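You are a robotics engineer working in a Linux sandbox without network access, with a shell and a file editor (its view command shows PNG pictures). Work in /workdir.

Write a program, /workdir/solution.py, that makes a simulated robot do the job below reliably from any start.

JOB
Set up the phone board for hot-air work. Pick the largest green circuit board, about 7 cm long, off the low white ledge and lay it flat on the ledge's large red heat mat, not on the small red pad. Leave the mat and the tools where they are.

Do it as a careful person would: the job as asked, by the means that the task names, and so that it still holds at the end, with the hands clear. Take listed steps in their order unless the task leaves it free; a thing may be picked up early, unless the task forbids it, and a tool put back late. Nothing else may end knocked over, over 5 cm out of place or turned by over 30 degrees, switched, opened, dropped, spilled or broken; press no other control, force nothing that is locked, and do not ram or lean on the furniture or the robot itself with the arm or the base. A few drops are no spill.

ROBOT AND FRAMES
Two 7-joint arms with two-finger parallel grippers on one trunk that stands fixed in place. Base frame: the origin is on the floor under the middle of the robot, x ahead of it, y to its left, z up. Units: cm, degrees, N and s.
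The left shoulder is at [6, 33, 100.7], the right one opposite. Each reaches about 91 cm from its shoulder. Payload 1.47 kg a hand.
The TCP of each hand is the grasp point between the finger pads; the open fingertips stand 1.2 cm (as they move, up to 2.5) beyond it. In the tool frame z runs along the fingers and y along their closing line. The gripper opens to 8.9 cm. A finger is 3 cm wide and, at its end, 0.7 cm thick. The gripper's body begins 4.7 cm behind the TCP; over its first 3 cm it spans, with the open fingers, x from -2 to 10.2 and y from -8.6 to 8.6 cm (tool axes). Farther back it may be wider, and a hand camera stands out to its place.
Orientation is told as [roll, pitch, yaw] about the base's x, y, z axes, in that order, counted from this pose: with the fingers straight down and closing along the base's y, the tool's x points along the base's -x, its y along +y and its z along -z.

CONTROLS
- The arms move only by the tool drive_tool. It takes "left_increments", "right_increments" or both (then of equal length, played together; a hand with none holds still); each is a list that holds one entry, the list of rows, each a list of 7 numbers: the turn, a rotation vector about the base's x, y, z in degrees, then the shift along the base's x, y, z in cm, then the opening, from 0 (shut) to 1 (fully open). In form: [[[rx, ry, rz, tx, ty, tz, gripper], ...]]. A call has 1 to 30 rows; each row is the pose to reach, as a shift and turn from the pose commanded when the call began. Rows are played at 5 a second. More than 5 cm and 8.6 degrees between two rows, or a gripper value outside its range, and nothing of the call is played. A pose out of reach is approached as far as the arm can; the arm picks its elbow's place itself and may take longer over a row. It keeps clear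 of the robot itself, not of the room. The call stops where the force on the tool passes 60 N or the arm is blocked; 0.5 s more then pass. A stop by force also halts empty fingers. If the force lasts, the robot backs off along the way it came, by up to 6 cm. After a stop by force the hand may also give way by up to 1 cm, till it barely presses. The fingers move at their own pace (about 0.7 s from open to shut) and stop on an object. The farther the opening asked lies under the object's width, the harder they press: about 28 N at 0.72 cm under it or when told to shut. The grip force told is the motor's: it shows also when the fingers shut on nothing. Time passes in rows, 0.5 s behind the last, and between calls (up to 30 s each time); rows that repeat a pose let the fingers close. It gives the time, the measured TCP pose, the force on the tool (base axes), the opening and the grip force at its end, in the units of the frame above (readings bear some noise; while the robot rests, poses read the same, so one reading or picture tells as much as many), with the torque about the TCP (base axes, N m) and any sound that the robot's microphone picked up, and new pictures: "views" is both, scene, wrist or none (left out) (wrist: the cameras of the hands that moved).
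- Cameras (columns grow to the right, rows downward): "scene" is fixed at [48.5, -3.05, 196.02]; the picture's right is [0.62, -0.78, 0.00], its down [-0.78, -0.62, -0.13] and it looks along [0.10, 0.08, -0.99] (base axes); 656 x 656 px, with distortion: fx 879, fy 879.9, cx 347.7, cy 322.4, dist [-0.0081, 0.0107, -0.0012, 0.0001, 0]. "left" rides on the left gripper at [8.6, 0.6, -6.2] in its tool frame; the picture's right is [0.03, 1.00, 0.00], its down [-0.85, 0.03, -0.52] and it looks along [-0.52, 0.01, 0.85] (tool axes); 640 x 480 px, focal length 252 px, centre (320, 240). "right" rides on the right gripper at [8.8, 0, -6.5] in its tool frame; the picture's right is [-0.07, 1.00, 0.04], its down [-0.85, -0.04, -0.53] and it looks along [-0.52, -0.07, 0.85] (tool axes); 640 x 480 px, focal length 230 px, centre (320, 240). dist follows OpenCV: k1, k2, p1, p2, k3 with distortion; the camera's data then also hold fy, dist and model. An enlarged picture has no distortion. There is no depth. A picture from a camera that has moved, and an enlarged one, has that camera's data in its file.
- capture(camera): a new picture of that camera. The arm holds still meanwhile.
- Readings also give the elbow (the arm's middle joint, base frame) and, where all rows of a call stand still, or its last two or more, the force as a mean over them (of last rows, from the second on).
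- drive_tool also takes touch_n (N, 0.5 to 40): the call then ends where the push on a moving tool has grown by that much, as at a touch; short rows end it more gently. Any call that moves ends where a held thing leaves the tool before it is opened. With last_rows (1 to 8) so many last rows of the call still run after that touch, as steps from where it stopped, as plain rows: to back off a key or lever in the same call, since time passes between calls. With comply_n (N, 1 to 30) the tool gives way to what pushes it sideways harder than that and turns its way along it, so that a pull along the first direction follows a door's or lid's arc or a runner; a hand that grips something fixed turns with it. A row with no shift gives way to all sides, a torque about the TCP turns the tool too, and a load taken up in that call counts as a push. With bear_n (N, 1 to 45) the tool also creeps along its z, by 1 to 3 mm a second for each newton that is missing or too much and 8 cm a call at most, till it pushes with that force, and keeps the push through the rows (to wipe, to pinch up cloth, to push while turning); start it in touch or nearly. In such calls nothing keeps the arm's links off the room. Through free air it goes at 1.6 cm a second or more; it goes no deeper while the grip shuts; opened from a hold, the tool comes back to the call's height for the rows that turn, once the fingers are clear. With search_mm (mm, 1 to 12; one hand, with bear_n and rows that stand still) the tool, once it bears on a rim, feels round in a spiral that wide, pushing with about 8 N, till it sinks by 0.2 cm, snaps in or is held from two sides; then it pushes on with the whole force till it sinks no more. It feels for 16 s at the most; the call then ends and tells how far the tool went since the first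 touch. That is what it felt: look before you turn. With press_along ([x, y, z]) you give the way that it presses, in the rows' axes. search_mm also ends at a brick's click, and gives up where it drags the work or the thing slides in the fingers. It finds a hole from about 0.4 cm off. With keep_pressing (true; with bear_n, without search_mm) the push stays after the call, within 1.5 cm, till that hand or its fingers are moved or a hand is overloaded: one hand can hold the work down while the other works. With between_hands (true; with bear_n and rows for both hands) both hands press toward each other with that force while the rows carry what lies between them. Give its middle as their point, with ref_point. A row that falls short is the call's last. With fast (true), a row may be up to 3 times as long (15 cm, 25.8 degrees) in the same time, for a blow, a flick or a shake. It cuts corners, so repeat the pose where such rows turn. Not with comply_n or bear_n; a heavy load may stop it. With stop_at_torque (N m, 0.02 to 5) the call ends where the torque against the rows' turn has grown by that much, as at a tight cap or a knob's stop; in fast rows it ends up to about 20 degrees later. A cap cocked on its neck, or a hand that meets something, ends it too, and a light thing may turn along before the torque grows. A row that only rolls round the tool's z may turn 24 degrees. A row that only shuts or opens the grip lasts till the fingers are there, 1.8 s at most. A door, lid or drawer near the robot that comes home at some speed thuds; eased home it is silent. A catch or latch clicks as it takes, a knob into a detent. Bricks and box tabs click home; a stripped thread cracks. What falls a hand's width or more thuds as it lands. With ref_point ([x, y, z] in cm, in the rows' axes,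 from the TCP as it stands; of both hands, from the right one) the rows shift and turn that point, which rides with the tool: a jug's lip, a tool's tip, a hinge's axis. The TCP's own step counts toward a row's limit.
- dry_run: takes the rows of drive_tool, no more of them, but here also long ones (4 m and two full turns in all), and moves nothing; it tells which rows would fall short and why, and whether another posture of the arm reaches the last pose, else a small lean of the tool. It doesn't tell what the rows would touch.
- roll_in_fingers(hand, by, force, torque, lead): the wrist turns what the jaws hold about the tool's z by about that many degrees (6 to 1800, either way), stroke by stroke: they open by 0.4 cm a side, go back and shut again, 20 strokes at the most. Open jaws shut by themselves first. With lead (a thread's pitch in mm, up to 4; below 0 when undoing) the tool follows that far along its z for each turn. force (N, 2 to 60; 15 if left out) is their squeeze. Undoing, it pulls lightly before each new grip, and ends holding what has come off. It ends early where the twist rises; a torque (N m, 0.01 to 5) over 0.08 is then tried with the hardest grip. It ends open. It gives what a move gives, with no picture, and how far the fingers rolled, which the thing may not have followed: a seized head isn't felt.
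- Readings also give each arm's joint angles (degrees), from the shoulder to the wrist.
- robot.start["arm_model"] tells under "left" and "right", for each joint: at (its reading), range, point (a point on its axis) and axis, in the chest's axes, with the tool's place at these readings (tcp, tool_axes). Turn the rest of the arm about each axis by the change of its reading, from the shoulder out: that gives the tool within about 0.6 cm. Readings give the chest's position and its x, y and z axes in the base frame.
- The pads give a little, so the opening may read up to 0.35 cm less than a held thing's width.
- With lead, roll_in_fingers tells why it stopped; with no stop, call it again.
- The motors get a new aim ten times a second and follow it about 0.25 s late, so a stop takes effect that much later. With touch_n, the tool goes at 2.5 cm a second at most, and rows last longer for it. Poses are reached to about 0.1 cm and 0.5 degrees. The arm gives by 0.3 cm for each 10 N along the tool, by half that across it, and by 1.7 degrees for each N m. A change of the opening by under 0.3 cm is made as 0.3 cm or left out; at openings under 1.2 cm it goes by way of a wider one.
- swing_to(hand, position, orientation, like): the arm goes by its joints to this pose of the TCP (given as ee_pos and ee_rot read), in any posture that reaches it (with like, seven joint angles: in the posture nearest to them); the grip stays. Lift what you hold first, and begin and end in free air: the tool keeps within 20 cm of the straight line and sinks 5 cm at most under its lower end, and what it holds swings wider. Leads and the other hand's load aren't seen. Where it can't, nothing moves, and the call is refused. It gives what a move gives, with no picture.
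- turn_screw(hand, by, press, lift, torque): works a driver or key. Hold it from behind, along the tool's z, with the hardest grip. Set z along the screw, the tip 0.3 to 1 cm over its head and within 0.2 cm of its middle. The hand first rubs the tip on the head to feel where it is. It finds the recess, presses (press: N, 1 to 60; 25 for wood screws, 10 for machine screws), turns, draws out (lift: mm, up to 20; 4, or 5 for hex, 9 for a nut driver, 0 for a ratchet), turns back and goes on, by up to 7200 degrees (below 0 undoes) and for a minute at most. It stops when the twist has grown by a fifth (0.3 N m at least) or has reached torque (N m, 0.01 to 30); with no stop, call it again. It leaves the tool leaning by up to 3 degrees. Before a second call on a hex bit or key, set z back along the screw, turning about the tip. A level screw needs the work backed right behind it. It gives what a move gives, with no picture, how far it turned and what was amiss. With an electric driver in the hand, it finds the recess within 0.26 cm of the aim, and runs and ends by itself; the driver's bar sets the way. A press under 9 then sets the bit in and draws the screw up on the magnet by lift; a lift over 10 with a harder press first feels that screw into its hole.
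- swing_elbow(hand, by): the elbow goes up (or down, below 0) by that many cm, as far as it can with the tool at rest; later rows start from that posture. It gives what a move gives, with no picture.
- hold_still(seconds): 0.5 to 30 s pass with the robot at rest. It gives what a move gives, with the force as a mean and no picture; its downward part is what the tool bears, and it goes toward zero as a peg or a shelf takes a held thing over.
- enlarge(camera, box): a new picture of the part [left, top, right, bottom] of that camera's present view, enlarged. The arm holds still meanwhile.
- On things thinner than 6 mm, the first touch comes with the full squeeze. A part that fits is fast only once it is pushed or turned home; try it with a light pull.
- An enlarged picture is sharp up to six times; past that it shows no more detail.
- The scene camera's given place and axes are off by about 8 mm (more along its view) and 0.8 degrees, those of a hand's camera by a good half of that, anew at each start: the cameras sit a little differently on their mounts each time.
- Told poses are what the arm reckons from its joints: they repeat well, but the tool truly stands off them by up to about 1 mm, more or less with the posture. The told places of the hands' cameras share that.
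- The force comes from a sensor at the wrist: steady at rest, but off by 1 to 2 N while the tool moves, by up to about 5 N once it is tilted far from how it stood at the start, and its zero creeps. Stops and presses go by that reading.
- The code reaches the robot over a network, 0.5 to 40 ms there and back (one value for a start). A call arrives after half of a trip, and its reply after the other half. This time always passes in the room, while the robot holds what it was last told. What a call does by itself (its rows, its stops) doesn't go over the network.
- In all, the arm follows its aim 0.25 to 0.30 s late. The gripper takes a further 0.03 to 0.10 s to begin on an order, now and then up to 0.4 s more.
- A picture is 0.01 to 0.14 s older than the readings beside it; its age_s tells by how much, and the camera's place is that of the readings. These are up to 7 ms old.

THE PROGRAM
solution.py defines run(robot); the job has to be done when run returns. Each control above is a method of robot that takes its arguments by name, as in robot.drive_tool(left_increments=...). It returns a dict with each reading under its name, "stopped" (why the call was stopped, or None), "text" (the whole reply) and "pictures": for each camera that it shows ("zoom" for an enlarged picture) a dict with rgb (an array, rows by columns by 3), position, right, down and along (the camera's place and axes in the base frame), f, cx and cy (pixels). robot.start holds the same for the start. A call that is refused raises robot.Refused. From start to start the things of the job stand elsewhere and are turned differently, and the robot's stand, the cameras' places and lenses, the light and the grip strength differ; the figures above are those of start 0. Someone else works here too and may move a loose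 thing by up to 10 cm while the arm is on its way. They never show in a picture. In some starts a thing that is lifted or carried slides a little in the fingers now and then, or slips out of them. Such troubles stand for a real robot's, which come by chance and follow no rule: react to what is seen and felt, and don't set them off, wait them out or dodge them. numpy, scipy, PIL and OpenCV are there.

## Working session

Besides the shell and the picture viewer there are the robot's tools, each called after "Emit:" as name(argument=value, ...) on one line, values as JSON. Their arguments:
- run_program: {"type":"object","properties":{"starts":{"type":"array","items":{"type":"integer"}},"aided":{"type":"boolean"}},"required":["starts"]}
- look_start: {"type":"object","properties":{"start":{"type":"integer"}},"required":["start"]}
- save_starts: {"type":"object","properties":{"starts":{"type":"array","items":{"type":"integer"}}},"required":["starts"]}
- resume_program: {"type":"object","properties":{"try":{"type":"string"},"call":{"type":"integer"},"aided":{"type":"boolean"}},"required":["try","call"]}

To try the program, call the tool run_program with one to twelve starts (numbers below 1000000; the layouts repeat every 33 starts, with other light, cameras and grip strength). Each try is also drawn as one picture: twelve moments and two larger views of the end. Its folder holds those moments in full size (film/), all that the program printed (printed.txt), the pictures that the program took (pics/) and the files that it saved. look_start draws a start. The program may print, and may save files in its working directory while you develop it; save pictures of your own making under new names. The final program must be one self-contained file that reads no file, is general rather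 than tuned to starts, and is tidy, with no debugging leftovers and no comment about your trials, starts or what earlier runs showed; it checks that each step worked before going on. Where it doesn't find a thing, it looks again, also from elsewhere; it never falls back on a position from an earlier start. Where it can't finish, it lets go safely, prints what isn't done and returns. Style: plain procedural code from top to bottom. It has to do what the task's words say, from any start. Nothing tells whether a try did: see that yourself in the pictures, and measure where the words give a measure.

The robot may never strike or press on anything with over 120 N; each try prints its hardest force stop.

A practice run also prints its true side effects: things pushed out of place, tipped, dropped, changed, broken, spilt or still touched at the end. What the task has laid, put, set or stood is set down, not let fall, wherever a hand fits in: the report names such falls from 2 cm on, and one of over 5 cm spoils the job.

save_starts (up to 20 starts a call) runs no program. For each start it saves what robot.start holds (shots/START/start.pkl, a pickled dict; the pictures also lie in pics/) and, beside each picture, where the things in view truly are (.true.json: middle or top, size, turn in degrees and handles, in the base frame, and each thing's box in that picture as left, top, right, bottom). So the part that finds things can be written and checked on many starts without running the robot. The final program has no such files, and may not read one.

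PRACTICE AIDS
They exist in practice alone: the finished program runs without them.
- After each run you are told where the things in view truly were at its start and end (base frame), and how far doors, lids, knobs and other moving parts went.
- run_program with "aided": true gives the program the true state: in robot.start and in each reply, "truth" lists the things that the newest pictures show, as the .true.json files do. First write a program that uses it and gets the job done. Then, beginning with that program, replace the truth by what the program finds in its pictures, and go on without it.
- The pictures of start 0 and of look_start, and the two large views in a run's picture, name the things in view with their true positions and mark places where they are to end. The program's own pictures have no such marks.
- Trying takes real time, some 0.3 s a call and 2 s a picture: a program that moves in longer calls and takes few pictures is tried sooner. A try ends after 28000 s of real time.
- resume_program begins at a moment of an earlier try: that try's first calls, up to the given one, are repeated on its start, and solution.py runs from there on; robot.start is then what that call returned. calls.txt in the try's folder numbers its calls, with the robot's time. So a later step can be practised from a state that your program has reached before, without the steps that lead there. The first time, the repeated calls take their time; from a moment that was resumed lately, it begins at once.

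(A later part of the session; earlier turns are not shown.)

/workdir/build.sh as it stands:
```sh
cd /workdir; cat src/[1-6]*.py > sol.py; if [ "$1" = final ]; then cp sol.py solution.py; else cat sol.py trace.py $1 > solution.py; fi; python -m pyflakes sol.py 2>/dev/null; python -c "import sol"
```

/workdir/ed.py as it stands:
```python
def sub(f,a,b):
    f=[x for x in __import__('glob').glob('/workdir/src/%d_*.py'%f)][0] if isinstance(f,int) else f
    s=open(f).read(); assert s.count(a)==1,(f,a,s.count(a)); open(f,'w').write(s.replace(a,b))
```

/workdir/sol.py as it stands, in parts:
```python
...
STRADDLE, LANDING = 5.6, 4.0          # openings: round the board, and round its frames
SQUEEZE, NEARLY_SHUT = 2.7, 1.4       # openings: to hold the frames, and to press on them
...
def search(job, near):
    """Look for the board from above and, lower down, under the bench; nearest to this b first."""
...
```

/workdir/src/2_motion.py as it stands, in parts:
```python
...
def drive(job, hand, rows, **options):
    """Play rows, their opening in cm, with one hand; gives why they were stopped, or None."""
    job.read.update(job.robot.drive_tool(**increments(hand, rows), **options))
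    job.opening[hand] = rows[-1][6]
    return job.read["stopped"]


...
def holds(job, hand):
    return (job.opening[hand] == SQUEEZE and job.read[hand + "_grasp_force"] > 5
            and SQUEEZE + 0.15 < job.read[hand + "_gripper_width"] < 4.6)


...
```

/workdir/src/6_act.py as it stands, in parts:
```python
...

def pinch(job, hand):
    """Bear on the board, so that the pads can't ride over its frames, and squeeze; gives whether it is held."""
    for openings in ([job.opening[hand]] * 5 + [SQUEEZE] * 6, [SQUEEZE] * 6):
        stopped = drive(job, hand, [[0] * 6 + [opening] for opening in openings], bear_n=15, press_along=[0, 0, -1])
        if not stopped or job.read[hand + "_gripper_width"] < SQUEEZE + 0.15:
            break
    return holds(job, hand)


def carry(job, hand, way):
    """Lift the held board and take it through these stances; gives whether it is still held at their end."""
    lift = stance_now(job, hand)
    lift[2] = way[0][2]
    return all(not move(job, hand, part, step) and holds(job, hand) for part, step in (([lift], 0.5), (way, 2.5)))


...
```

Emit:
run_program(starts=[1,19,4,46], aided=true)

```text
start 1: the program ran to its end; ended at 476 s after 318 calls; force stops 3, the hardest at 60 N; side effects: none; picture: runs/031_start1/film.png
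truly, at the start (base frame, cm): donor board middle [57.5, -5.2, 73.1], turned -1.0 degrees; worn heat mat top [59.3, 35.5, 73.1], turned -90.0 degrees; warmer dial middle [75.7, 0.3, 83.5], turned to 0.0 degrees (shut 0.0, open 270.0); warmer power switch middle [75.9, 4.8, 83.6], turned to -0.0 degrees (shut 0.0, open 24.0); UV curing lamp middle [80.4, -22.5, 82.8], turned -85.0 degrees; opened phone middle [71.3, 8.1, 78.8], turned -85.0 degrees; blue port board middle [71.6, 31.3, 78.7], turned -29.0 degrees; old toothbrush middle [61.9, 28.2, 73.8], turned -127.0 degrees; clear wrapper film middle [66.7, 4.8, 73.1], its own corners [[62.8, 7.2, 73.6], [64.8, 0.5, 72.9], [70.7, 2.3, 72.9], [68.7, 8.9, 73.7]], 100% lying open; charger power switch middle [87.5, -7.7, 80.3], turned to -0.0 degrees (shut 0.0, open 24.0); SIM reader flex cable middle [72.4, 28.4, 79.4], turned 46.0 degrees; precision screwdriver middle [59.2, 8.7, 73.8], turned -146.0 degrees; camera bracket middle [77.8, 42.1, 78.9], turned -69.0 degrees; screen warmer middle [87.1, 6.5, 83.7], turned -85.0 degrees; light sensor board middle [80.3, 40.0, 78.7], turned -55.0 degrees; scratched circuit board middle [81.0, -35.1, 78.5], turned -97.0 degrees
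truly, at the end (base frame, cm): donor board middle [60.3, -5.7, 73.1], turned -2.0 degrees; worn heat mat top [59.3, 35.5, 73.1], turned -90.0 degrees; precision screwdriver middle [59.2, 8.7, 73.8], turned -146.0 degrees; clear wrapper film middle [66.7, 4.8, 73.1], its own corners [[62.8, 7.2, 73.6], [64.8, 0.5, 72.9], [70.7, 2.3, 72.9], [68.7, 8.9, 73.7]], 100% lying open; opened phone middle [71.3, 8.1, 78.8], turned -85.0 degrees; warmer dial middle [75.7, 0.3, 83.5], turned to 0.0 degrees (shut 0.0, open 270.0); UV start key middle [80.2, -26.3, 87.4], slid to -0.0 (shut 0.0, open 0.2); warmer power switch middle [75.9, 4.8, 83.6], turned to -0.0 degrees (shut 0.0, open 24.0); red laminating pad middle [66.7, 13.4, 73.2], turned -64.0 degrees; scratched circuit board middle [81.0, -35.1, 78.5], turned -97.0 degrees; phone back cover middle [85.5, -39.8, 79.8], turned -65.0 degrees; keypad phone middle [85.5, -39.8, 79.0], turned -65.0 degrees; UV curing lamp middle [80.4, -22.5, 82.8], turned -85.0 degrees; cracked screen middle [85.8, -49.6, 79.1], turned -85.0 degrees; cracked smartphone middle [85.8, -49.6, 78.7], turned -85.0 degrees; new phone cell middle [92.1, -30.1, 78.7], turned -42.0 degrees
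truly, parts that move: warmer dial turns from 0 (shut) to 270 (open) degrees: 0 at the start, 0 to 0 on the way, 0 at the end; warmer power switch turns from 0 (shut) to 24 (open) degrees: -0 at the start, -0 to -0 on the way, -0 at the end; charger power switch turns from 0 (shut) to 24 (open) degrees: -0 at the start, -0 to -0 on the way, -0 at the end; UV start key slides from 0 (shut) to 2 (open) mm: -0 at the start, -0 to -0 on the way, -0 at the end
The board lies flat on the large red mat.

start 19: the program ran to its end; ended at 481 s after 308 calls; force stops 1, the hardest at 60 N; side effects: none; picture: runs/031_start19/film.png
truly, at the start (base frame, cm): donor board middle [57.5, -27.9, 72.5], turned -172.0 degrees; worn heat mat top [62.9, 21.2, 72.6], turned -154.0 degrees; old toothbrush middle [57.4, 15.7, 73.3], turned 169.0 degrees; blue port board middle [75.3, 12.5, 78.2], turned -38.0 degrees; SIM reader flex cable middle [75.8, 9.4, 78.3], turned 38.0 degrees; precision screwdriver middle [59.5, -7.9, 73.3], turned -155.0 degrees; warmer dial middle [74.4, -18.8, 83.0], turned to 0.0 degrees (shut 0.0, open 270.0); camera bracket middle [83.3, 22.2, 78.4], turned -78.0 degrees; buzzer module middle [81.4, 32.9, 78.4], turned -79.0 degrees; warmer power switch middle [75.3, -14.3, 83.1], turned to -0.0 degrees (shut 0.0, open 24.0); clear wrapper film middle [66.3, -12.9, 72.6], its own corners [[62.7, -9.9, 73.1], [63.7, -16.8, 72.4], [69.8, -15.9, 72.4], [68.9, -9.1, 73.1]], 100% lying open; opened phone middle [71.4, -10.4, 78.3], turned -94.0 degrees; light sensor board middle [85.3, 19.7, 78.2], turned -64.0 degrees; display label card middle [82.1, 6.5, 78.2], turned -26.0 degrees; UV curing lamp middle [75.4, -42.0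, 82.3], turned -94.0 degrees; used paper wipe middle [86.4, 25.5, 78.3], its own corners [[84.1, 28.4, 78.2], [85.8, 21.8, 78.2], [88.7, 22.5, 78.2], [87.1, 29.2, 78.2]], 100% lying open
truly, at the end (base frame, cm): donor board middle [59.0, -30.8, 72.5], turned -172.0 degrees; worn heat mat top [62.9, 21.2, 72.6], turned -154.0 degrees; old toothbrush middle [57.4, 15.7, 73.3], turned 169.0 degrees; clear wrapper film middle [66.3, -12.9, 72.6], its own corners [[62.7, -9.9, 73.1], [63.7, -16.8, 72.4], [69.8, -15.9, 72.4], [68.9, -9.1, 73.1]], 100% lying open; warmer dial middle [74.4, -18.8, 83.0], turned to 0.0 degrees (shut 0.0, open 270.0); precision screwdriver middle [59.5, -7.9, 73.3], turned -155.0 degrees; UV curing lamp middle [75.4, -42.0, 82.3], turned -94.0 degrees; warmer power switch middle [75.3, -14.3, 83.1], turned to -0.0 degrees (shut 0.0, open 24.0); opened phone middle [71.4, -10.4, 78.3], turned -94.0 degrees; blue port board middle [75.3, 12.5, 78.2], turned -38.0 degrees; SIM reader flex cable middle [75.8, 9.4, 78.3], turned 38.0 degrees; camera bracket middle [83.3, 22.2, 78.4], turned -78.0 degrees; red laminating pad middle [67.6, -4.0, 72.7], turned -73.0 degrees; light sensor board middle [85.3, 19.7, 78.2], turned -64.0 degrees; screen warmer middle [86.7, -14.5, 83.2], turned -94.0 degrees; display label card middle [82.1, 6.5, 78.2], turned -26.0 degrees
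truly, parts that move: warmer dial turns from 0 (shut) to 270 (open) degrees: 0 at the start, 0 to 0 on the way, 0 at the end; warmer power switch turns from 0 (shut) to 24 (open) degrees: -0 at the start, -0 to -0 on the way, -0 at the end
The board lies flat on the large red mat.

start 4: the program ran to its end; ended at 457 s after 310 calls; force stops 0; side effects: none; picture: runs/031_start4/film.png
truly, at the start (base frame, cm): donor board middle [52.5, -11.8, 72.7], turned -12.0 degrees; worn heat mat top [53.4, 26.1, 72.8], turned -94.0 degrees; warmer dial middle [70.1, -6.9, 83.1], turned to 0.0 degrees (shut 0.0, open 270.0); opened phone middle [65.5, -3.4, 78.5], turned -84.0 degrees; warmer power switch middle [70.4, -2.4, 83.2], turned to -0.0 degrees (shut 0.0, open 24.0); precision screwdriver middle [53.8, 1.8, 73.5], turned -147.0 degrees; clear wrapper film middle [61.2, -2.3, 72.8], its own corners [[57.3, 0.2, 73.2], [59.2, -6.4, 72.6], [65.2, -4.8, 72.6], [63.3, 1.9, 73.3]], 100% lying open; red laminating pad middle [61.4, 6.5, 72.8], turned -65.0 degrees; old toothbrush middle [55.5, 18.7, 73.5], turned -131.0 degrees; screen warmer middle [81.7, -1.0, 83.3], turned -86.0 degrees; UV start key middle [74.1, -33.6, 87.0], slid to -0.0 (shut 0.0, open 0.2); UV curing lamp middle [74.3, -29.8, 82.4], turned -86.0 degrees; charger power switch middle [81.7, -15.2, 79.9], turned to -0.0 degrees (shut 0.0, open 24.0); blue port board middle [66.7, 24.2, 78.4], turned -30.0 degrees; SIM reader flex cable middle [67.7, 21.1, 78.4], turned 44.0 degrees; cell charger middle [87.5, -16.4, 80.0], turned -86.0 degrees
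truly, at the end (base frame, cm): donor board middle [54.6, -11.5, 72.7], turned -12.0 degrees; worn heat mat top [53.4, 26.1, 72.8], turned -94.0 degrees; precision screwdriver middle [53.8, 1.8, 73.5], turned -147.0 degrees; clear wrapper film middle [61.2, -2.3, 72.8], its own corners [[57.3, 0.2, 73.2], [59.2, -6.4, 72.6], [65.2, -4.8, 72.6], [63.3, 1.9, 73.3]], 100% lying open; opened phone middle [65.5, -3.4, 78.5], turned -84.0 degrees; warmer dial middle [70.1, -6.9, 83.1], turned to 0.0 degrees (shut 0.0, open 270.0); warmer power switch middle [70.4, -2.4, 83.2], turned to -0.0 degrees (shut 0.0, open 24.0); red laminating pad middle [61.4, 6.5, 72.8], turned -65.0 degrees; scratched circuit board middle [71.6, -42.5, 78.2], turned -78.0 degrees; phone back cover middle [76.2, -48.6, 79.5], turned -90.0 degrees; keypad phone middle [76.2, -48.6, 78.7], turned -90.0 degrees; old toothbrush middle [55.5, 18.7, 73.5], turned -131.0 degrees; UV curing lamp middle [74.3, -29.8, 82.4], turned -86.0 degrees; screen warmer middle [81.7, -1.0, 83.3], turned -86.0 degrees; SIM reader flex cable middle [67.7, 21.1, 78.4], turned 44.0 degrees; display label card middle [74.2, 19.2, 78.4], turned -18.0 degrees
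truly, parts that move: warmer dial turns from 0 (shut) to 270 (open) degrees: 0 at the start, 0 to 0 on the way, 0 at the end; warmer power switch turns from 0 (shut) to 24 (open) degrees: -0 at the start, -0 to -0 on the way, -0 at the end; UV start key slides from 0 (shut) to 2 (open) mm: -0 at the start, -0 to -0 on the way, -0 at the end; charger power switch turns from 0 (shut) to 24 (open) degrees: -0 at the start, -0 to -0 on the way, -0 at the end
The board lies flat on the large red mat.

start 46: the program crashed; ended at 30 s after 17 calls; force stops 0; side effects: none; picture: runs/031_start46/film.png
truly, at the start (base frame, cm): donor board middle [72.5, -31.3, 72.4], turned -174.0 degrees; worn heat mat top [71.4, 28.5, 72.4], turned 73.0 degrees; old toothbrush middle [71.1, 36.2, 73.1], turned 35.0 degrees; blue port board middle [79.1, 20.1, 78.0], turned -31.0 degrees; SIM reader flex cable middle [80.1, 17.0, 78.0], turned 43.0 degrees; buzzer module middle [82.4, 41.1, 78.3], turned -72.0 degrees; camera bracket middle [85.7, 30.7, 78.2], turned -71.0 degrees; headphone jack board middle [82.7, 44.4, 78.0], turned -36.0 degrees; used paper wipe middle [88.3, 34.4, 78.1], its own corners [[85.6, 37.0, 78.0], [88.2, 30.6, 78.0], [91.0, 31.8, 78.0], [88.5, 38.2, 78.0]], 100% lying open; side key board middle [86.1, 44.0, 78.0], turned -54.0 degrees; display label card middle [86.6, 15.0, 78.0], turned -19.0 degrees; steel connector bracket middle [89.2, 38.6, 78.1], turned 9.0 degrees; cracked screen glass middle [88.0, 42.5, 78.6], turned 13.0 degrees; touch flex cable middle [89.0, 40.0, 78.0], turned 47.0 degrees; black SIM tray middle [89.3, 18.5, 78.1], turned 0.0 degrees; slim screwdriver middle [88.7, 42.7, 78.3], turned -43.0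 degrees
truly, at the end (base frame, cm): donor board middle [77.6, -28.3, 72.4], turned -173.0 degrees; worn heat mat top [71.4, 28.5, 72.4], turned 73.0 degrees; UV curing lamp middle [86.5, -33.9, 82.1], turned -87.0 degrees; UV start key middle [86.2, -37.8, 86.7], slid to -0.0 (shut 0.0, open 0.2); scratched circuit board middle [83.8, -46.6, 77.8], turned -79.0 degrees; old toothbrush middle [71.1, 36.2, 73.1], turned 35.0 degrees; warmer dial middle [82.4, -11.0, 82.8], turned to 0.0 degrees (shut 0.0, open 270.0); blue port board middle [79.1, 20.1, 78.0], turned -31.0 degrees; charger power switch middle [93.9, -19.4, 79.6], turned to -0.0 degrees (shut 0.0, open 24.0); clear wrapper film middle [73.5, -6.3, 72.4], its own corners [[69.6, -3.8, 72.9], [71.5, -10.5, 72.2], [77.5, -8.9, 72.2], [75.6, -2.2, 73.0]], 100% lying open; buzzer module middle [82.4, 41.1, 78.3], turned -72.0 degrees; SIM reader flex cable middle [80.1, 17.0, 78.0], turned 43.0 degrees; phone back cover middle [90.2, -50.9, 79.1], turned -60.0 degrees; keypad phone middle [90.2, -50.9, 78.3], turned -60.0 degrees; warmer power switch middle [82.7, -6.5, 82.9], turned to -0.0 degrees (shut 0.0, open 24.0); camera bracket middle [85.7, 30.7, 78.2], turned -71.0 degrees
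truly, parts that move: warmer power switch turns from 0 (shut) to 24 (open) degrees: -0 at the start, -0 to -0 on the way, -0 at the end; warmer dial turns from 0 (shut) to 270 (open) degrees: 0 at the start, 0 to 0 on the way, 0 at the end; UV start key slides from 0 (shut) to 2 (open) mm: -0 at the start, -0 to -0 on the way, -0 at the end; charger power switch turns from 0 (shut) to 24 (open) degrees: -0 at the start, -0 to -0 on the way, -0 at the end
Traceback (most recent call last):
  File "solution.py", line 1057, in run
    try: _run(robot)
         ~~~~^^^^^^^
  File "solution.py", line 1019, in run
    lay_board_on_mat(job, get_bearings(job))
    ~~~~~~~~~~~~~~~~^^^^^^^^^^^^^^^^^^^^^^^^
  File "solution.py", line 1099, in lay_board_on_mat
    hand,st,_=hover_to_pinch(job,board,STRADDLE); shot=take_shot(job,hand); board=spot_board(job,[shot])
    ^^^^^^^^^
TypeError: cannot unpack non-iterable NoneType object
```

```bash
cd /workdir && python - <<'EOF'
import glob,collections
D=collections.defaultdict(list)
for f in sorted(glob.glob('runs/031*/exp.txt')):
    print(f)
    for l in open(f):
        a,b=l.split('|'); a=a.split(); b=b.split()
        D[tuple(a[:3])].append(b[0][:3]+('!' if '!' in l else '')+('F' if 'FAIL' in l else 'S' if 'SLIP' in l else '')+('C' if 'CLING' in l else ''))
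    for k in D: D[k].append('|')
for k,v in D.items(): print(*k,*['%-5s'%x for x in v])
EOF
```

```text
runs/031_start1/exp.txt
runs/031_start19/exp.txt
runs/031_start4/exp.txt
dir b11 c2.70 2.0!F 3.2   3.2   |     3.6S  3.1   3.2   |     3.2   3.2   3.2   |    
dir b15 c2.70 3.2   3.2   3.2!  |     3.6   3.2   3.2   |     3.2   3.2   4.0!F |    
dir b20 c2.70 3.2!  3.2   3.2   |     3.2!  3.2   3.8   |     3.2   3.2   3.2   |    
step b11 c2.68 3.2!S 3.2   3.2   |     3.1   3.2   3.2S  |     3.2   3.6!  3.2   |    
step b15 c2.68 3.2   3.2   3.2   |     3.6S  3.2   3.2   |     3.2   3.2   4.0!F |    
step b20 c2.68 3.2   3.2   3.6!S |     3.2   3.2   3.2   |     3.2   3.2   4.0!F |    
step b11 c2.90 3.2!  3.2   3.2   |     3.2   3.1   3.2   |     3.2S  3.6!  3.2   |    
step b15 c2.90 3.2   3.2   3.3   |     3.6   3.2S  3.2   |     3.2   3.2   3.2   |    
step b20 c2.90 3.3   3.4   3.2   |     3.7S  3.7   3.2   |     3.6S  3.2   3.2   |    
```

```bash
cd /workdir && grep -h '!' runs/031*/exp.txt; grep -v 'drive\|lies' runs/026_start46/log.txt | cut -c1-140; cat > e.py <<'EOF'
from ed import sub
s=open('src/6_act.py').read()
a=s.index('def pinch('); b=s.index('def carry(')
s=s[:a]+'''def pinch(job, hand):
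    """Bear on the board, so that the pads can't ride over its frames, and close in steps; gives whether it is held."""
    width = job.opening[hand]
    for _ in range(4):
        steps = np.linspace(width, SQUEEZE, int((width - SQUEEZE) / 0.32) + 1)
        rows = [[0] * 6 + [opening] for opening in [width] * 3 + list(np.repeat(steps, 2)) + [SQUEEZE] * 4]
        if not drive(job, hand, rows, bear_n=15, press_along=[0, 0, -1]):
            break
        width = np.clip(job.read[hand + "_gripper_width"] - 0.32, SQUEEZE, STRADDLE)
    return holds(job, hand)


'''+s[b:]
open('src/6_act.py','w').write(s)
EOF
python e.py; sh build.sh
```

```text
dir b11 c2.70 y0.0 z0.05 | 2.09:0!passe FAIL
dir b20 c2.70 y0.0 z0.01 | 3.20:17!passe 3.20:17 3.20:16 3.20:17 OK
step b11 c2.68 y0.0 z0.05 | 3.28:0!e too 3.17:16 3.17:17 2.68:0 SLIP
step b11 c2.90 y0.0 z0.01 | 3.24:2!e too 3.20:16 3.20:16 3.20:16 OK
dir b15 c2.70 y-0.1 z0.00 | 3.20:18!passe 3.20:18 3.20:18 3.20:18 OK
step b20 c2.68 y-0.1 z0.01 | 3.60:8!e too 2.92:16 2.84:15 2.65:0 SLIP
dir b20 c2.70 y0.0 z0.06 | 3.25:17!passe 3.25:17 3.25:17 3.25:18 OK
step b11 c2.68 y0.1 z0.03 | 3.60:7!e too 3.20:17 3.20:17 3.20:17 OK
step b11 c2.90 y0.1 z0.03 | 3.60:8!e too 3.24:18 3.24:18 3.24:18 OK
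dir b15 c2.70 y-0.1 z0.18 | 4.00:0!e too 2.79:14 FAIL
step b15 c2.68 y-0.1 z-0.05 | 4.00:0!e too 2.48:5 FAIL
step b20 c2.68 y-0.1 z0.16 | 4.00:0!e too 2.79:0!e too FAIL
 21.5 board_in  -> (0.30 [15.2, 33.1, 34.5]) shot 3
 21.5 board_in  -> (0.28 [15.3, 32.8, 37.5]) shot 3
 21.5 board_in  -> (0.79 [11.4, -34.3, -177.0]) shot 3
 21.5 board_in  -> (0.59 [11.3, -34.6, -177.0]) shot 3
 21.5 survey 26 -> [11.4, -34.3, -177.0] z 72.20 turn 2.8 ends [-42.    39.75] bench 16.5
 30.0 hover_to_pinch [11.4, -34.3, -177.0] 4.00 -> (right [12.2, -34.4, 0.0, 3.0, 35.0, 0.0] None) 
 30.0 board_in  -> (0.86 [11.3, -34.7, -177.0]) shot 4
 37.9 pinch right -> True 
 43.2 carry right [4][7.6, -14.5, 1.5, -30.0, 35.0, 0.0] -> True f 20.0
 49.2 board_in  -> (0.82 [7.1, -13.9, 150.0]) shot 5
 59.4 hover_to_pinch [7.1, -13.9, 150.0] 4.00 -> (left [7.7, -14.5, 0.0, -30.0, 30.0, 0.0] None) 
 59.4 board_in  -> (0.87 [7.1, -14.1, 150.0]) shot 6
 67.3 pinch left -> True 
 74.6 carry left [4][9.8, 22.8, 2.8, 0.0, 30.0, 0.0] -> True f 17.3
 81.8 board_in  -> (0.91 [8.9, 23.0, -180.0]) shot 8
 85.0 board_in  -> (0.88 [8.9, 23.2, -180.0]) shot 9
```

Emit:
run_program(starts=[40,41,43,44,45,47,48,51])

```text
start 40: the program ran to its end; ended at 112 s after 63 calls; force stops 0; side effects: none; picture: runs/032_start40/film.png
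truly, at the start (base frame, cm): donor board middle [66.7, 16.7, 73.7], turned -125.0 degrees; worn heat mat top [23.2, 65.1, 73.7], turned -33.0 degrees; warmer power switch middle [56.5, 43.4, 84.2], turned to -0.0 degrees (shut 0.0, open 24.0); opened phone middle [50.6, 41.4, 79.4], turned -41.0 degrees; warmer dial middle [59.0, 39.6, 84.1], turned to 0.0 degrees (shut 0.0, open 270.0); SIM reader flex cable middle [39.9, 60.3, 79.4], turned 80.0 degrees; screen warmer middle [64.5, 51.3, 84.3], turned -49.0 degrees; red laminating pad middle [43.9, 44.9, 73.8], turned -28.0 degrees; display label card middle [46.4, 62.8, 79.3], turned 19.0 degrees; blue port board middle [37.3, 62.2, 79.3], turned 7.0 degrees; clear wrapper film middle [49.1, 37.9, 73.7], its own corners [[44.5, 37.5, 74.2], [50.0, 33.3, 73.5], [53.7, 38.3, 73.5], [48.2, 42.4, 74.3]], 100% lying open; precision screwdriver middle [40.8, 36.6, 74.4], turned -110.0 degrees; black SIM tray middle [46.3, 67.2, 79.4], turned 38.0 degrees; vibration motor middle [50.5, 68.2, 79.4], turned 50.0 degrees; white loudspeaker middle [49.0, 69.0, 79.4], turned 35.0 degrees; speaker box middle [52.1, 68.3, 79.5], turned 62.0 degrees
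truly, at the end (base frame, cm): donor board middle [20.6, 65.7, 73.9], turned 170.0 degrees; worn heat mat top [23.2, 65.0, 73.7], turned -33.0 degrees; buzzer module middle [27.0, 80.8, 79.6], turned -34.0 degrees; old toothbrush middle [30.8, 63.2, 74.4], turned -70.0 degrees; headphone jack board middle [25.3, 83.7, 79.3], turned 2.0 degrees; blue port board middle [37.3, 62.2, 79.3], turned 7.0 degrees; port cover middle [26.1, 84.9, 79.4], turned 88.0 degrees; camera bracket middle [36.0, 74.6, 79.5], turned -33.0 degrees; hot-air gun middle [11.5, 91.9, 86.9], turned 41.0 degrees; side key board middle [28.2, 85.4, 79.3], turned -16.0 degrees; SIM reader flex cable middle [39.9, 60.3, 79.4], turned 80.0 degrees; cracked screen glass middle [30.7, 85.3, 79.9], turned 51.0 degrees; used paper wipe middle [35.9, 79.2, 79.4], its own corners [[32.1, 79.6, 79.3], [38.1, 76.1, 79.3], [39.6, 78.7, 79.3], [33.7, 82.2, 79.3]], 100% lying open; steel connector bracket middle [34.0, 83.0, 79.4], turned 47.0 degrees; touch flex cable middle [33.0, 84.0, 79.3], turned 85.0 degrees; slim screwdriver middle [31.1, 86.0, 79.6], turned -5.0 degrees
truly, parts that move: warmer power switch turns from 0 (shut) to 24 (open) degrees: -0 at the start, -0 to -0 on the way, -0 at the end; warmer dial turns from 0 (shut) to 270 (open) degrees: 0 at the start, 0 to 0 on the way, 0 at the end; UV start key slides from 0 (shut) to 2 (open) mm: -0 at the start, -0 to -0 on the way, -0 at the end; charger power switch turns from 0 (shut) to 24 (open) degrees: -0 at the start, -0 to -0 on the way, -0 at the end
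The board lies flat on the large red mat.

start 41: the program ran to its end; ended at 100 s after 55 calls; force stops 0; side effects: none; picture: runs/032_start41/film.png
truly, at the start (base frame, cm): donor board middle [63.5, -26.8, 72.4], turned -103.0 degrees; worn heat mat top [58.6, 24.6, 72.4], turned -153.0 degrees; blue port board middle [70.3, 16.4, 78.0], turned -33.0 degrees; SIM reader flex cable middle [71.1, 13.4, 78.1], turned 44.0 degrees; old toothbrush middle [53.3, 19.0, 73.1], turned 170.0 degrees; camera bracket middle [77.3, 26.8, 78.2], turned -73.0 degrees; display label card middle [77.6, 11.0, 78.0], turned -21.0 degrees; black SIM tray middle [80.4, 14.4, 78.1], turned -2.0 degrees; blue SIM tray middle [82.4, 17.4, 78.1], turned -12.0 degrees; used paper wipe middle [80.1, 30.3, 78.1], its own corners [[77.5, 33.1, 78.0], [79.8, 26.6, 78.0], [82.7, 27.6, 78.0], [80.4, 34.1, 78.0]], 100% lying open; buzzer module middle [74.4, 37.3, 78.2], turned -74.0 degrees; silicone repair mat middle [83.7, 24.4, 77.9], turned -89.0 degrees; white loudspeaker middle [83.7, 14.1, 78.1], turned -5.0 degrees; vibration motor middle [84.3, 12.5, 78.1], turned 11.0 degrees; screen protector pack middle [85.9, 21.2, 78.5], turned -34.0 degrees; steel connector bracket middle [81.1, 34.5, 78.1], turned 7.0 degrees
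truly, at the end (base frame, cm): donor board middle [59.1, 24.7, 72.6], turned -178.0 degrees; worn heat mat top [58.6, 24.6, 72.4], turned -153.0 degrees; old toothbrush middle [53.3, 19.0, 73.1], turned 170.0 degrees; blue port board middle [70.3, 16.4, 78.0], turned -33.0 degrees; SIM reader flex cable middle [71.1, 13.4, 78.1], turned 44.0 degrees; camera bracket middle [77.3, 26.8, 78.2], turned -73.0 degrees; buzzer module middle [74.4, 37.3, 78.2], turned -74.0 degrees; headphone jack board middle [74.9, 40.6, 78.0], turned -38.0 degrees; scratched circuit board middle [72.4, -50.5, 77.8], turned -81.0 degrees; used paper wipe middle [80.1, 30.3, 78.1], its own corners [[77.5, 33.1, 78.0], [79.8, 26.6, 78.0], [82.7, 27.6, 78.0], [80.4, 34.1, 78.0]], 100% lying open; display label card middle [77.6, 11.0, 78.0], turned -21.0 degrees; black SIM tray middle [80.4, 14.4, 78.1], turned -2.0 degrees; side key board middle [78.3, 40.0, 78.0], turned -56.0 degrees; steel connector bracket middle [81.1, 34.5, 78.1], turned 7.0 degrees; red laminating pad middle [64.2, -1.0, 72.5], turned -68.0 degrees; cracked screen glass middle [80.1, 38.4, 78.5], turned 11.0 degrees
truly, parts that move: warmer dial turns from 0 (shut) to 270 (open) degrees: 0 at the start, 0 to 0 on the way, 0 at the end; warmer power switch turns from 0 (shut) to 24 (open) degrees: -0 at the start, -0 to -0 on the way, -0 at the end; charger power switch turns from 0 (shut) to 24 (open) degrees: -0 at the start, -0 to -0 on the way, -0 at the end; sprung contact pins slides from 0 (shut) to 3 (open) mm: -0 at the start, -0 to -0 on the way, -0 at the end
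The board lies flat on the large red mat.

start 43: the program ran to its end; ended at 64 s after 38 calls; force stops 0; side effects: none; picture: runs/032_start43/film.png
truly, at the start (base frame, cm): donor board middle [70.6, -13.0, 72.0], turned 10.0 degrees; worn heat mat top [70.7, 26.4, 72.1], turned -91.0 degrees; precision screwdriver middle [71.4, 0.6, 72.8], turned -147.0 degrees; clear wrapper film middle [78.8, -3.4, 72.1], its own corners [[74.9, -1.0, 72.5], [76.8, -7.6, 71.9], [82.8, -6.0, 71.9], [80.9, 0.7, 72.5]], 100% lying open; opened phone middle [82.8, -2.2, 77.8], turned -85.0 degrees; old toothbrush middle [73.1, 19.0, 72.8], turned -129.0 degrees; warmer dial middle [87.8, -8.1, 82.4], turned to 0.0 degrees (shut 0.0, open 270.0); warmer power switch middle [88.0, -3.6, 82.5], turned to -0.0 degrees (shut 0.0, open 24.0); red laminating pad middle [79.0, 5.4, 72.1], turned -65.0 degrees
truly, at the end (base frame, cm): donor board middle [70.5, 28.3, 72.2], turned 4.0 degrees; worn heat mat top [70.7, 26.4, 72.1], turned -91.0 degrees; old toothbrush middle [73.1, 19.0, 72.8], turned -129.0 degrees; blue port board middle [84.2, 23.0, 77.7], turned -30.0 degrees; SIM reader flex cable middle [85.1, 20.1, 77.7], turned 48.0 degrees; camera bracket middle [90.7, 33.7, 77.9], turned -70.0 degrees; display label card middle [91.7, 18.0, 77.7], turned -18.0 degrees; red laminating pad middle [79.0, 5.4, 72.1], turned -65.0 degrees; used paper wipe middle [93.3, 37.4, 77.7], its own corners [[90.6, 40.0, 77.7], [93.2, 33.6, 77.7], [96.0, 34.8, 77.7], [93.4, 41.2, 77.7]], 100% lying open; black SIM tray middle [94.4, 21.5, 77.7], turned 1.0 degrees; precision screwdriver middle [71.4, 0.6, 72.8], turned -147.0 degrees; blue SIM tray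 middle [96.3, 24.5, 77.7], turned -9.0 degrees; silicone repair mat middle [97.2, 31.7, 77.6], turned -86.0 degrees; white loudspeaker middle [97.7, 21.4, 77.8], turned -2.0 degrees; screen protector pack middle [99.5, 28.5, 78.1], turned -31.0 degrees; opened phone middle [82.8, -2.2, 77.8], turned -85.0 degrees
truly, parts that move: warmer dial turns from 0 (shut) to 270 (open) degrees: 0 at the start, 0 to 0 on the way, 0 at the end; warmer power switch turns from 0 (shut) to 24 (open) degrees: -0 at the start, -0 to -0 on the way, -0 at the end
The board lies flat on the large red mat.

start 44: the program ran to its end; ended at 79 s after 46 calls; force stops 0; side effects: none; picture: runs/032_start44/film.png
truly, at the start (base frame, cm): donor board middle [69.2, -7.3, 72.3], turned -4.0 degrees; worn heat mat top [69.3, 29.3, 72.4], turned -89.0 degrees; precision screwdriver middle [70.0, 4.1, 73.1], turned -146.0 degrees; UV start key middle [91.1, -30.9, 86.6], slid to -0.0 (shut 0.0, open 0.2); warmer dial middle [86.5, -4.3, 82.8], turned to 0.0 degrees (shut 0.0, open 270.0); clear wrapper film middle [77.5, 0.2, 72.4], its own corners [[73.5, 2.6, 72.9], [75.5, -4.0, 72.2], [81.5, -2.2, 72.2], [79.4, 4.4, 72.9]], 100% lying open; UV curing lamp middle [91.2, -27.0, 82.1], turned -85.0 degrees; warmer power switch middle [86.7, 0.3, 82.9], turned to -0.0 degrees (shut 0.0, open 24.0); opened phone middle [82.1, 3.5, 78.1], turned -85.0 degrees; scratched circuit board middle [88.8, -39.8, 77.8], turned -77.0 degrees; old toothbrush middle [72.0, 22.0, 73.1], turned -127.0 degrees; red laminating pad middle [77.4, 8.8, 72.4], turned -64.0 degrees; charger power switch middle [98.2, -12.3, 79.6], turned to -0.0 degrees (shut 0.0, open 24.0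); blue port board middle [82.3, 26.7, 78.0], turned -29.0 degrees; SIM reader flex cable middle [83.3, 23.7, 78.0], turned 44.0 degrees; phone back cover middle [94.9, -46.3, 79.1], turned -85.0 degrees
truly, at the end (base frame, cm): donor board middle [69.0, 34.0, 72.6], turned 0.0 degrees; worn heat mat top [69.3, 29.3, 72.4], turned -89.0 degrees; old toothbrush middle [72.2, 22.2, 73.1], turned -131.0 degrees; blue port board middle [82.3, 26.7, 78.0], turned -29.0 degrees; SIM reader flex cable middle [83.3, 23.7, 78.0], turned 44.0 degrees; camera bracket middle [88.6, 37.6, 78.2], turned -69.0 degrees; light sensor board middle [91.0, 35.5, 78.0], turned -55.0 degrees; display label card middle [90.0, 21.9, 78.0], turned -17.0 degrees; black SIM tray middle [92.5, 25.5, 78.0], turned 2.0 degrees; red laminating pad middle [77.4, 8.8, 72.4], turned -64.0 degrees; blue SIM tray middle [94.4, 28.5, 78.0], turned -8.0 degrees; precision screwdriver middle [70.0, 4.1, 73.1], turned -146.0 degrees; silicone repair mat middle [95.2, 35.7, 77.9], turned -85.0 degrees; white loudspeaker middle [95.8, 25.4, 78.1], turned -1.0 degrees; screen protector pack middle [97.5, 32.6, 78.5], turned -30.0 degrees; vibration motor middle [96.5, 23.9, 78.1], turned 15.0 degrees
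truly, parts that move: UV start key slides from 0 (shut) to 2 (open) mm: -0 at the start, -0 to -0 on the way, -0 at the end; warmer dial turns from 0 (shut) to 270 (open) degrees: 0 at the start, 0 to 0 on the way, 0 at the end; warmer power switch turns from 0 (shut) to 24 (open) degrees: -0 at the start, -0 to -0 on the way, -0 at the end; charger power switch turns from 0 (shut) to 24 (open) degrees: -0 at the start, -0 to -0 on the way, -0 at the end
The board lies flat on the large red mat.

start 45: the program ran to its end; ended at 64 s after 37 calls; force stops 0; side effects: none; picture: runs/032_start45/film.png
truly, at the start (base frame, cm): donor board middle [52.4, -29.4, 72.2], turned -10.0 degrees; worn heat mat top [60.5, 7.5, 72.2], turned -94.0 degrees; warmer dial middle [70.8, -27.8, 82.6], turned to 0.0 degrees (shut 0.0, open 270.0); opened phone middle [66.8, -21.8, 77.9], turned -90.0 degrees; warmer power switch middle [71.7, -23.3, 82.7], turned to -0.0 degrees (shut 0.0, open 24.0); precision screwdriver middle [55.9, -16.8, 72.9], turned -155.0 degrees; clear wrapper film middle [62.7, -21.9, 72.3], its own corners [[59.2, -18.9, 72.7], [60.0, -25.7, 72.0], [66.2, -24.9, 72.0], [65.3, -18.1, 72.8]], 100% lying open; red laminating pad middle [64.0, -13.4, 72.3], turned -73.0 degrees; UV start key middle [70.9, -54.8, 86.5], slid to -0.0 (shut 0.0, open 0.2); UV curing lamp middle [71.7, -51.0, 81.9], turned -94.0 degrees; charger power switch middle [81.1, -37.6, 79.4], turned to -0.0 degrees (shut 0.0, open 24.0); screen warmer middle [83.1, -23.5, 82.8], turned -94.0 degrees; old toothbrush middle [62.4, 0.0, 72.9], turned -132.0 degrees; blue port board middle [71.8, 3.5, 77.8], turned -38.0 degrees; cell charger middle [86.6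, -39.7, 79.5], turned -94.0 degrees; scratched circuit board middle [67.2, -63.2, 77.6], turned -86.0 degrees
truly, at the end (base frame, cm): donor board middle [59.3, 11.2, 72.4], turned -3.0 degrees; worn heat mat top [60.5, 7.5, 72.2], turned -94.0 degrees; scratched circuit board middle [67.2, -63.2, 77.6], turned -86.0 degrees; UV start key middle [70.9, -54.8, 86.5], slid to -0.0 (shut 0.0, open 0.2); old toothbrush middle [62.4, 0.0, 72.9], turned -132.0 degrees; blue port board middle [71.8, 3.5, 77.8], turned -38.0 degrees; phone back cover middle [72.2, -70.6, 78.9], turned -94.0 degrees; SIM reader flex cable middle [72.1, 0.5, 78.5], turned 36.0 degrees; keypad phone middle [72.2, -70.6, 78.1], turned -94.0 degrees; UV curing lamp middle [71.7, -51.0, 81.9], turned -94.0 degrees; cracked screen middle [72.5, -78.7, 78.2], turned -94.0 degrees; cracked smartphone middle [72.5, -78.7, 77.8], turned -94.0 degrees; camera bracket middle [79.8, 13.2, 78.0], turned -78.0 degrees; buzzer module middle [77.9, 23.9, 78.1], turned -79.0 degrees; display label card middle [78.6, -2.5, 77.8], turned -26.0 degrees; headphone jack board middle [78.7, 27.1, 77.8], turned -43.0 degrees
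truly, parts that move: warmer dial turns from 0 (shut) to 270 (open) degrees: 0 at the start, 0 to 0 on the way, 0 at the end; warmer power switch turns from 0 (shut) to 24 (open) degrees: -0 at the start, -0 to -0 on the way, -0 at the end; UV start key slides from 0 (shut) to 2 (open) mm: -0 at the start, -0 to -0 on the way, -0 at the end; charger power switch turns from 0 (shut) to 24 (open) degrees: -0 at the start, -0 to -0 on the way, -0 at the end
The board lies flat on the large red mat.

start 47: the program ran to its end; ended at 83 s after 48 calls; force stops 0; side effects: none; picture: runs/032_start47/film.png
truly, at the start (base frame, cm): donor board middle [62.1, -11.2, 72.1], turned 11.0 degrees; worn heat mat top [68.2, 28.3, 72.2], turned -85.0 degrees; warmer dial middle [79.5, -7.5, 82.6], turned to 0.0 degrees (shut 0.0, open 270.0); warmer power switch middle [80.2, -3.1, 82.7], turned to -0.0 degrees (shut 0.0, open 24.0); opened phone middle [76.0, 0.7, 77.9], turned -92.0 degrees; precision screwdriver middle [64.1, 2.7, 72.9], turned -152.0 degrees; clear wrapper film middle [71.0, -2.1, 72.2], its own corners [[67.4, 0.8, 72.7], [68.6, -6.0, 72.0], [74.7, -4.9, 72.0], [73.5, 1.9, 72.7]], 100% lying open; UV start key middle [80.9, -34.5, 86.4], slid to -0.0 (shut 0.0, open 0.2); UV curing lamp middle [81.5, -30.7, 81.9], turned -92.0 degrees; charger power switch middle [90.2, -16.8, 79.4], turned to -0.0 degrees (shut 0.0, open 24.0); red laminating pad middle [71.9, 6.5, 72.3], turned -71.0 degrees; screen warmer middle [91.5, -2.7, 82.8], turned -92.0 degrees; scratched circuit board middle [78.5, -42.6, 77.6], turned -92.0 degrees; cell charger middle [95.9, -18.6, 79.5], turned -92.0 degrees; old toothbrush middle [71.4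, 21.2, 72.9], turned -122.0 degrees; blue port board middle [78.9, 23.7, 77.8], turned -36.0 degrees
truly, at the end (base frame, cm): donor board middle [67.9, 31.8, 72.4], turned 0.0 degrees; worn heat mat top [68.2, 28.3, 72.2], turned -85.0 degrees; old toothbrush middle [71.4, 21.2, 72.9], turned -122.0 degrees; blue port board middle [78.9, 23.7, 77.8], turned -36.0 degrees; SIM reader flex cable middle [79.7, 20.6, 77.8], turned 38.0 degrees; camera bracket middle [86.3, 33.8, 78.0], turned -76.0 degrees; buzzer module middle [84.0, 44.5, 78.0], turned -77.0 degrees; headphone jack board middle [84.6, 47.7, 77.8], turned -41.0 degrees; display label card middle [85.9, 18.0, 77.8], turned -24.0 degrees; used paper wipe middle [89.3, 37.2, 77.9], its own corners [[86.9, 40.1, 77.8], [88.9, 33.5, 77.8], [91.8, 34.4, 77.8], [89.8, 40.9, 77.8]], 100% lying open; port cover middle [86.1, 48.1, 77.9], turned 45.0 degrees; black SIM tray middle [88.9, 21.3, 77.8], turned -5.0 degrees; red laminating pad middle [71.9, 6.5, 72.3], turned -71.0 degrees; side key board middle [88.0, 47.0, 77.8], turned -59.0 degrees; steel connector bracket middle [90.6, 41.3, 77.9], turned 4.0 degrees; blue SIM tray middle [91.1, 24.1, 77.8], turned -15.0 degrees
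truly, parts that move: warmer dial turns from 0 (shut) to 270 (open) degrees: 0 at the start, 0 to 0 on the way, 0 at the end; warmer power switch turns from 0 (shut) to 24 (open) degrees: -0 at the start, -0 to -0 on the way, -0 at the end; UV start key slides from 0 (shut) to 2 (open) mm: -0 at the start, -0 to -0 on the way, -0 at the end; charger power switch turns from 0 (shut) to 24 (open) degrees: -0 at the start, -0 to -0 on the way, -0 at the end
The board lies flat on the large red mat.

start 48: the program ran to its end; ended at 62 s after 37 calls; force stops 0; side effects: none; picture: runs/032_start48/film.png
truly, at the start (base frame, cm): donor board middle [52.6, -21.0, 73.7], turned 17.0 degrees; worn heat mat top [57.1, 17.1, 73.7], turned -83.0 degrees; blue port board middle [68.1, 13.6, 79.3], turned -34.0 degrees; SIM reader flex cable middle [68.6, 10.7, 80.0], turned 41.0 degrees; old toothbrush middle [60.5, 10.1, 74.4], turned -120.0 degrees; camera bracket middle [75.3, 23.9, 79.5], turned -74.0 degrees; buzzer module middle [72.6, 34.4, 79.6], turned -75.0 degrees; used paper wipe middle [78.2, 27.4, 79.4], its own corners [[75.6, 30.1, 79.3], [77.9, 23.6, 79.3], [80.8, 24.6, 79.3], [78.5, 31.1, 79.3]], 100% lying open; display label card middle [75.3, 8.1, 79.3], turned -22.0 degrees; headphone jack board middle [73.1, 37.7, 79.3], turned -39.0 degrees; precision screwdriver middle [53.9, -7.9, 74.4], turned -151.0 degrees; black SIM tray middle [78.2, 11.5, 79.4], turned -3.0 degrees; blue SIM tray middle [80.3, 14.3, 79.4], turned -13.0 degrees; steel connector bracket middle [79.2, 31.5, 79.4], turned 6.0 degrees; cracked screen glass middle [78.3, 35.4, 79.9], turned 10.0 degrees; silicone repair mat middle [81.7, 21.4,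 79.2], turned -90.0 degrees
truly, at the end (base frame, cm): donor board middle [56.8, 21.2, 73.9], turned 1.0 degrees; worn heat mat top [57.1, 17.1, 73.7], turned -83.0 degrees; old toothbrush middle [60.5, 10.1, 74.4], turned -120.0 degrees; blue port board middle [68.1, 13.6, 79.3], turned -34.0 degrees; SIM reader flex cable middle [68.6, 10.7, 80.0], turned 41.0 degrees; scratched circuit board middle [68.9, -53.3, 79.1], turned -82.0 degrees; UV start key middle [71.9, -44.6, 87.9], slid to -0.0 (shut 0.0, open 0.2); camera bracket middle [75.3, 23.9, 79.5], turned -74.0 degrees; phone back cover middle [76.9, -59.4, 80.4], turned -98.0 degrees; cracked screen middle [75.4, -68.2, 79.7], turned -90.0 degrees; keypad phone middle [76.9, -59.4, 79.6], turned -98.0 degrees; cracked smartphone middle [75.4, -68.2, 79.3], turned -90.0 degrees; display label card middle [75.3, 8.1, 79.3], turned -22.0 degrees; UV curing lamp middle [72.4, -40.8, 83.4], turned -90.0 degrees; red laminating pad middle [61.7, -3.8, 73.8], turned -69.0 degrees; used paper wipe middle [78.2, 27.4, 79.4], its own corners [[75.6, 30.1, 79.3], [77.9, 23.6, 79.3], [80.8, 24.6, 79.3], [78.5, 31.1, 79.3]], 100% lying open
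truly, parts that move: warmer dial turns from 0 (shut) to 270 (open) degrees: 0 at the start, 0 to 0 on the way, 0 at the end; warmer power switch turns from 0 (shut) to 24 (open) degrees: -0 at the start, -0 to -0 on the way, -0 at the end; charger power switch turns from 0 (shut) to 24 (open) degrees: -0 at the start, -0 to -0 on the way, -0 at the end; UV start key slides from 0 (shut) to 2 (open) mm: -0 at the start, -0 to -0 on the way, -0 at the end
The board lies flat on the large red mat.

start 51: the program ran to its end; ended at 109 s after 57 calls; force stops 0; side effects: none; picture: runs/032_start51/film.png
truly, at the start (base frame, cm): donor board middle [67.5, -31.9, 73.5], turned 154.0 degrees; worn heat mat top [61.3, 30.1, 73.6], turned -51.0 degrees; precision screwdriver middle [57.5, -1.7, 74.2], turned -144.0 degrees; warmer dial middle [74.1, -9.7, 83.9], turned to 0.0 degrees (shut 0.0, open 270.0); blue port board middle [69.2, 21.2, 79.2], turned -28.0 degrees; SIM reader flex cable middle [70.3, 18.2, 79.2], turned 45.0 degrees; clear wrapper film middle [65.0, -5.4, 73.6], its own corners [[61.0, -3.1, 74.0], [63.2, -9.7, 73.4], [69.1, -7.8, 73.4], [66.9, -1.2, 74.1]], 100% lying open; UV start key middle [79.3, -36.2, 87.8], slid to -0.0 (shut 0.0, open 0.2); warmer power switch middle [74.2, -5.2, 84.0], turned to -0.0 degrees (shut 0.0, open 24.0); opened phone middle [69.6, -2.0, 79.3], turned -84.0 degrees; red laminating pad middle [64.8, 3.2, 73.6], turned -63.0 degrees; UV curing lamp middle [79.4, -32.4, 83.2], turned -84.0 degrees; old toothbrush middle [67.8, 26.0, 74.3], turned -89.0 degrees; display label card middle [77.0, 16.5, 79.2], turned -16.0 degrees; scratched circuit board middle [77.3, -45.2, 79.0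], turned -76.0 degrees; camera bracket middle [75.2, 32.2, 79.4], turned -68.0 degrees
truly, at the end (base frame, cm): donor board middle [57.3, 32.6, 73.7], turned -174.0 degrees; worn heat mat top [61.3, 30.1, 73.6], turned -51.0 degrees; scratched circuit board middle [77.3, -45.2, 79.0], turned -76.0 degrees; blue port board middle [69.2, 21.2, 79.2], turned -28.0 degrees; phone back cover middle [83.5, -51.5, 80.3], turned -84.0 degrees; UV start key middle [79.3, -36.2, 87.8], slid to -0.0 (shut 0.0, open 0.2); buzzer module middle [71.4, 42.4, 79.4], turned -69.0 degrees; SIM reader flex cable middle [70.3, 18.2, 79.2], turned 45.0 degrees; keypad phone middle [83.5, -51.5, 79.5], turned -84.0 degrees; cracked screen middle [85.4, -59.4, 79.6], turned -84.0 degrees; camera bracket middle [75.2, 32.2, 79.4], turned -68.0 degrees; cracked smartphone middle [85.4, -59.4, 79.1], turned -84.0 degrees; headphone jack board middle [71.6, 45.7, 79.2], turned -33.0 degrees; new phone cell middle [82.8, -42.8, 79.1], turned 6.0 degrees; used paper wipe middle [77.7, 36.0, 79.2], its own corners [[74.9, 38.5, 79.2], [77.8, 32.2, 79.2], [80.5, 33.5, 79.2], [77.7, 39.8, 79.2]], 100% lying open; side key board middle [75.0, 45.5, 79.2], turned -51.0 degrees
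truly, parts that move: warmer dial turns from 0 (shut) to 270 (open) degrees: 0 at the start, 0 to 0 on the way, 0 at the end; UV start key slides from 0 (shut) to 2 (open) mm: -0 at the start, -0 to -0 on the way, -0 at the end; warmer power switch turns from 0 (shut) to 24 (open) degrees: -0 at the start, -0 to -0 on the way, -0 at the end; charger power switch turns from 0 (shut) to 24 (open) degrees: -0 at the start, -0 to -0 on the way, -0 at the end
The board lies flat on the large red mat.
```

```bash
cd /workdir && cat > summ.py <<'EOF'
import sys,glob,re
for d in sorted(glob.glob('runs/%s_*'%sys.argv[1])):
    o=[]
    for l in open(d+'/log.txt'):
        w=l.split()
        if len(w)<2: continue
        p=re.search(r'\[([-\d.]+), ([-\d.]+), ([-\d.]+), ([-\d.]+)',l); P='(%.0f,%.0f,%s%.0f)'%(float(p[1]),float(p[2]),'^' if float(p[3]) else '',float(p[4])) if p else ''
        if w[1].startswith('hover_to'): o.append(('n' if '-> None' in l else 'l' if '(left' in l else 'r')+w[1][9]+P)
        elif w[1]=='pinch': o.append('PINCH' if 'True' in l else 'miss')
        elif w[1]=='carry': o.append('ok' if 'True' in l else 'SLIP')
        elif w[1]=='search': o.append('search')
        elif 'tool pas' in l: o.append('FORCE')
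        if w[1]=='lies_on_mat': last=P
    print(d[5:],*o,'end',last)
EOF
python summ.py 032
```

```text
032_start40 np(13,-30,-166) ls(13,-30,-166) lp(12,-26,-166) PINCH SLIP lp(7,29,^138) PINCH SLIP lp(6,28,135) PINCH ok end (10,36,129)
032_start41 np(13,-27,-105) rs(13,-27,-105) rp(9,-27,-104) PINCH ok lp(7,-19,179) PINCH SLIP end (9,24,-178)
032_start43 lp(5,-17,8) PINCH ok ok end (7,24,2)
032_start44 lp(4,-13,-9) PINCH SLIP lp(7,14,^-6) PINCH ok end (8,28,-8)
032_start45 lp(4,-24,-4) PINCH ok ok end (7,17,3)
032_start47 lp(5,-9,12) PINCH SLIP lp(5,-9,12) PINCH ok end (9,34,2)
032_start48 lp(5,-20,16) lp(5,-21,16) PINCH ok end (9,22,2)
032_start51 np(14,-38,148) rs(14,-38,148) rp(10,-39,148) PINCH ok lp(7,-25,150) PINCH ok end (10,27,178)
```

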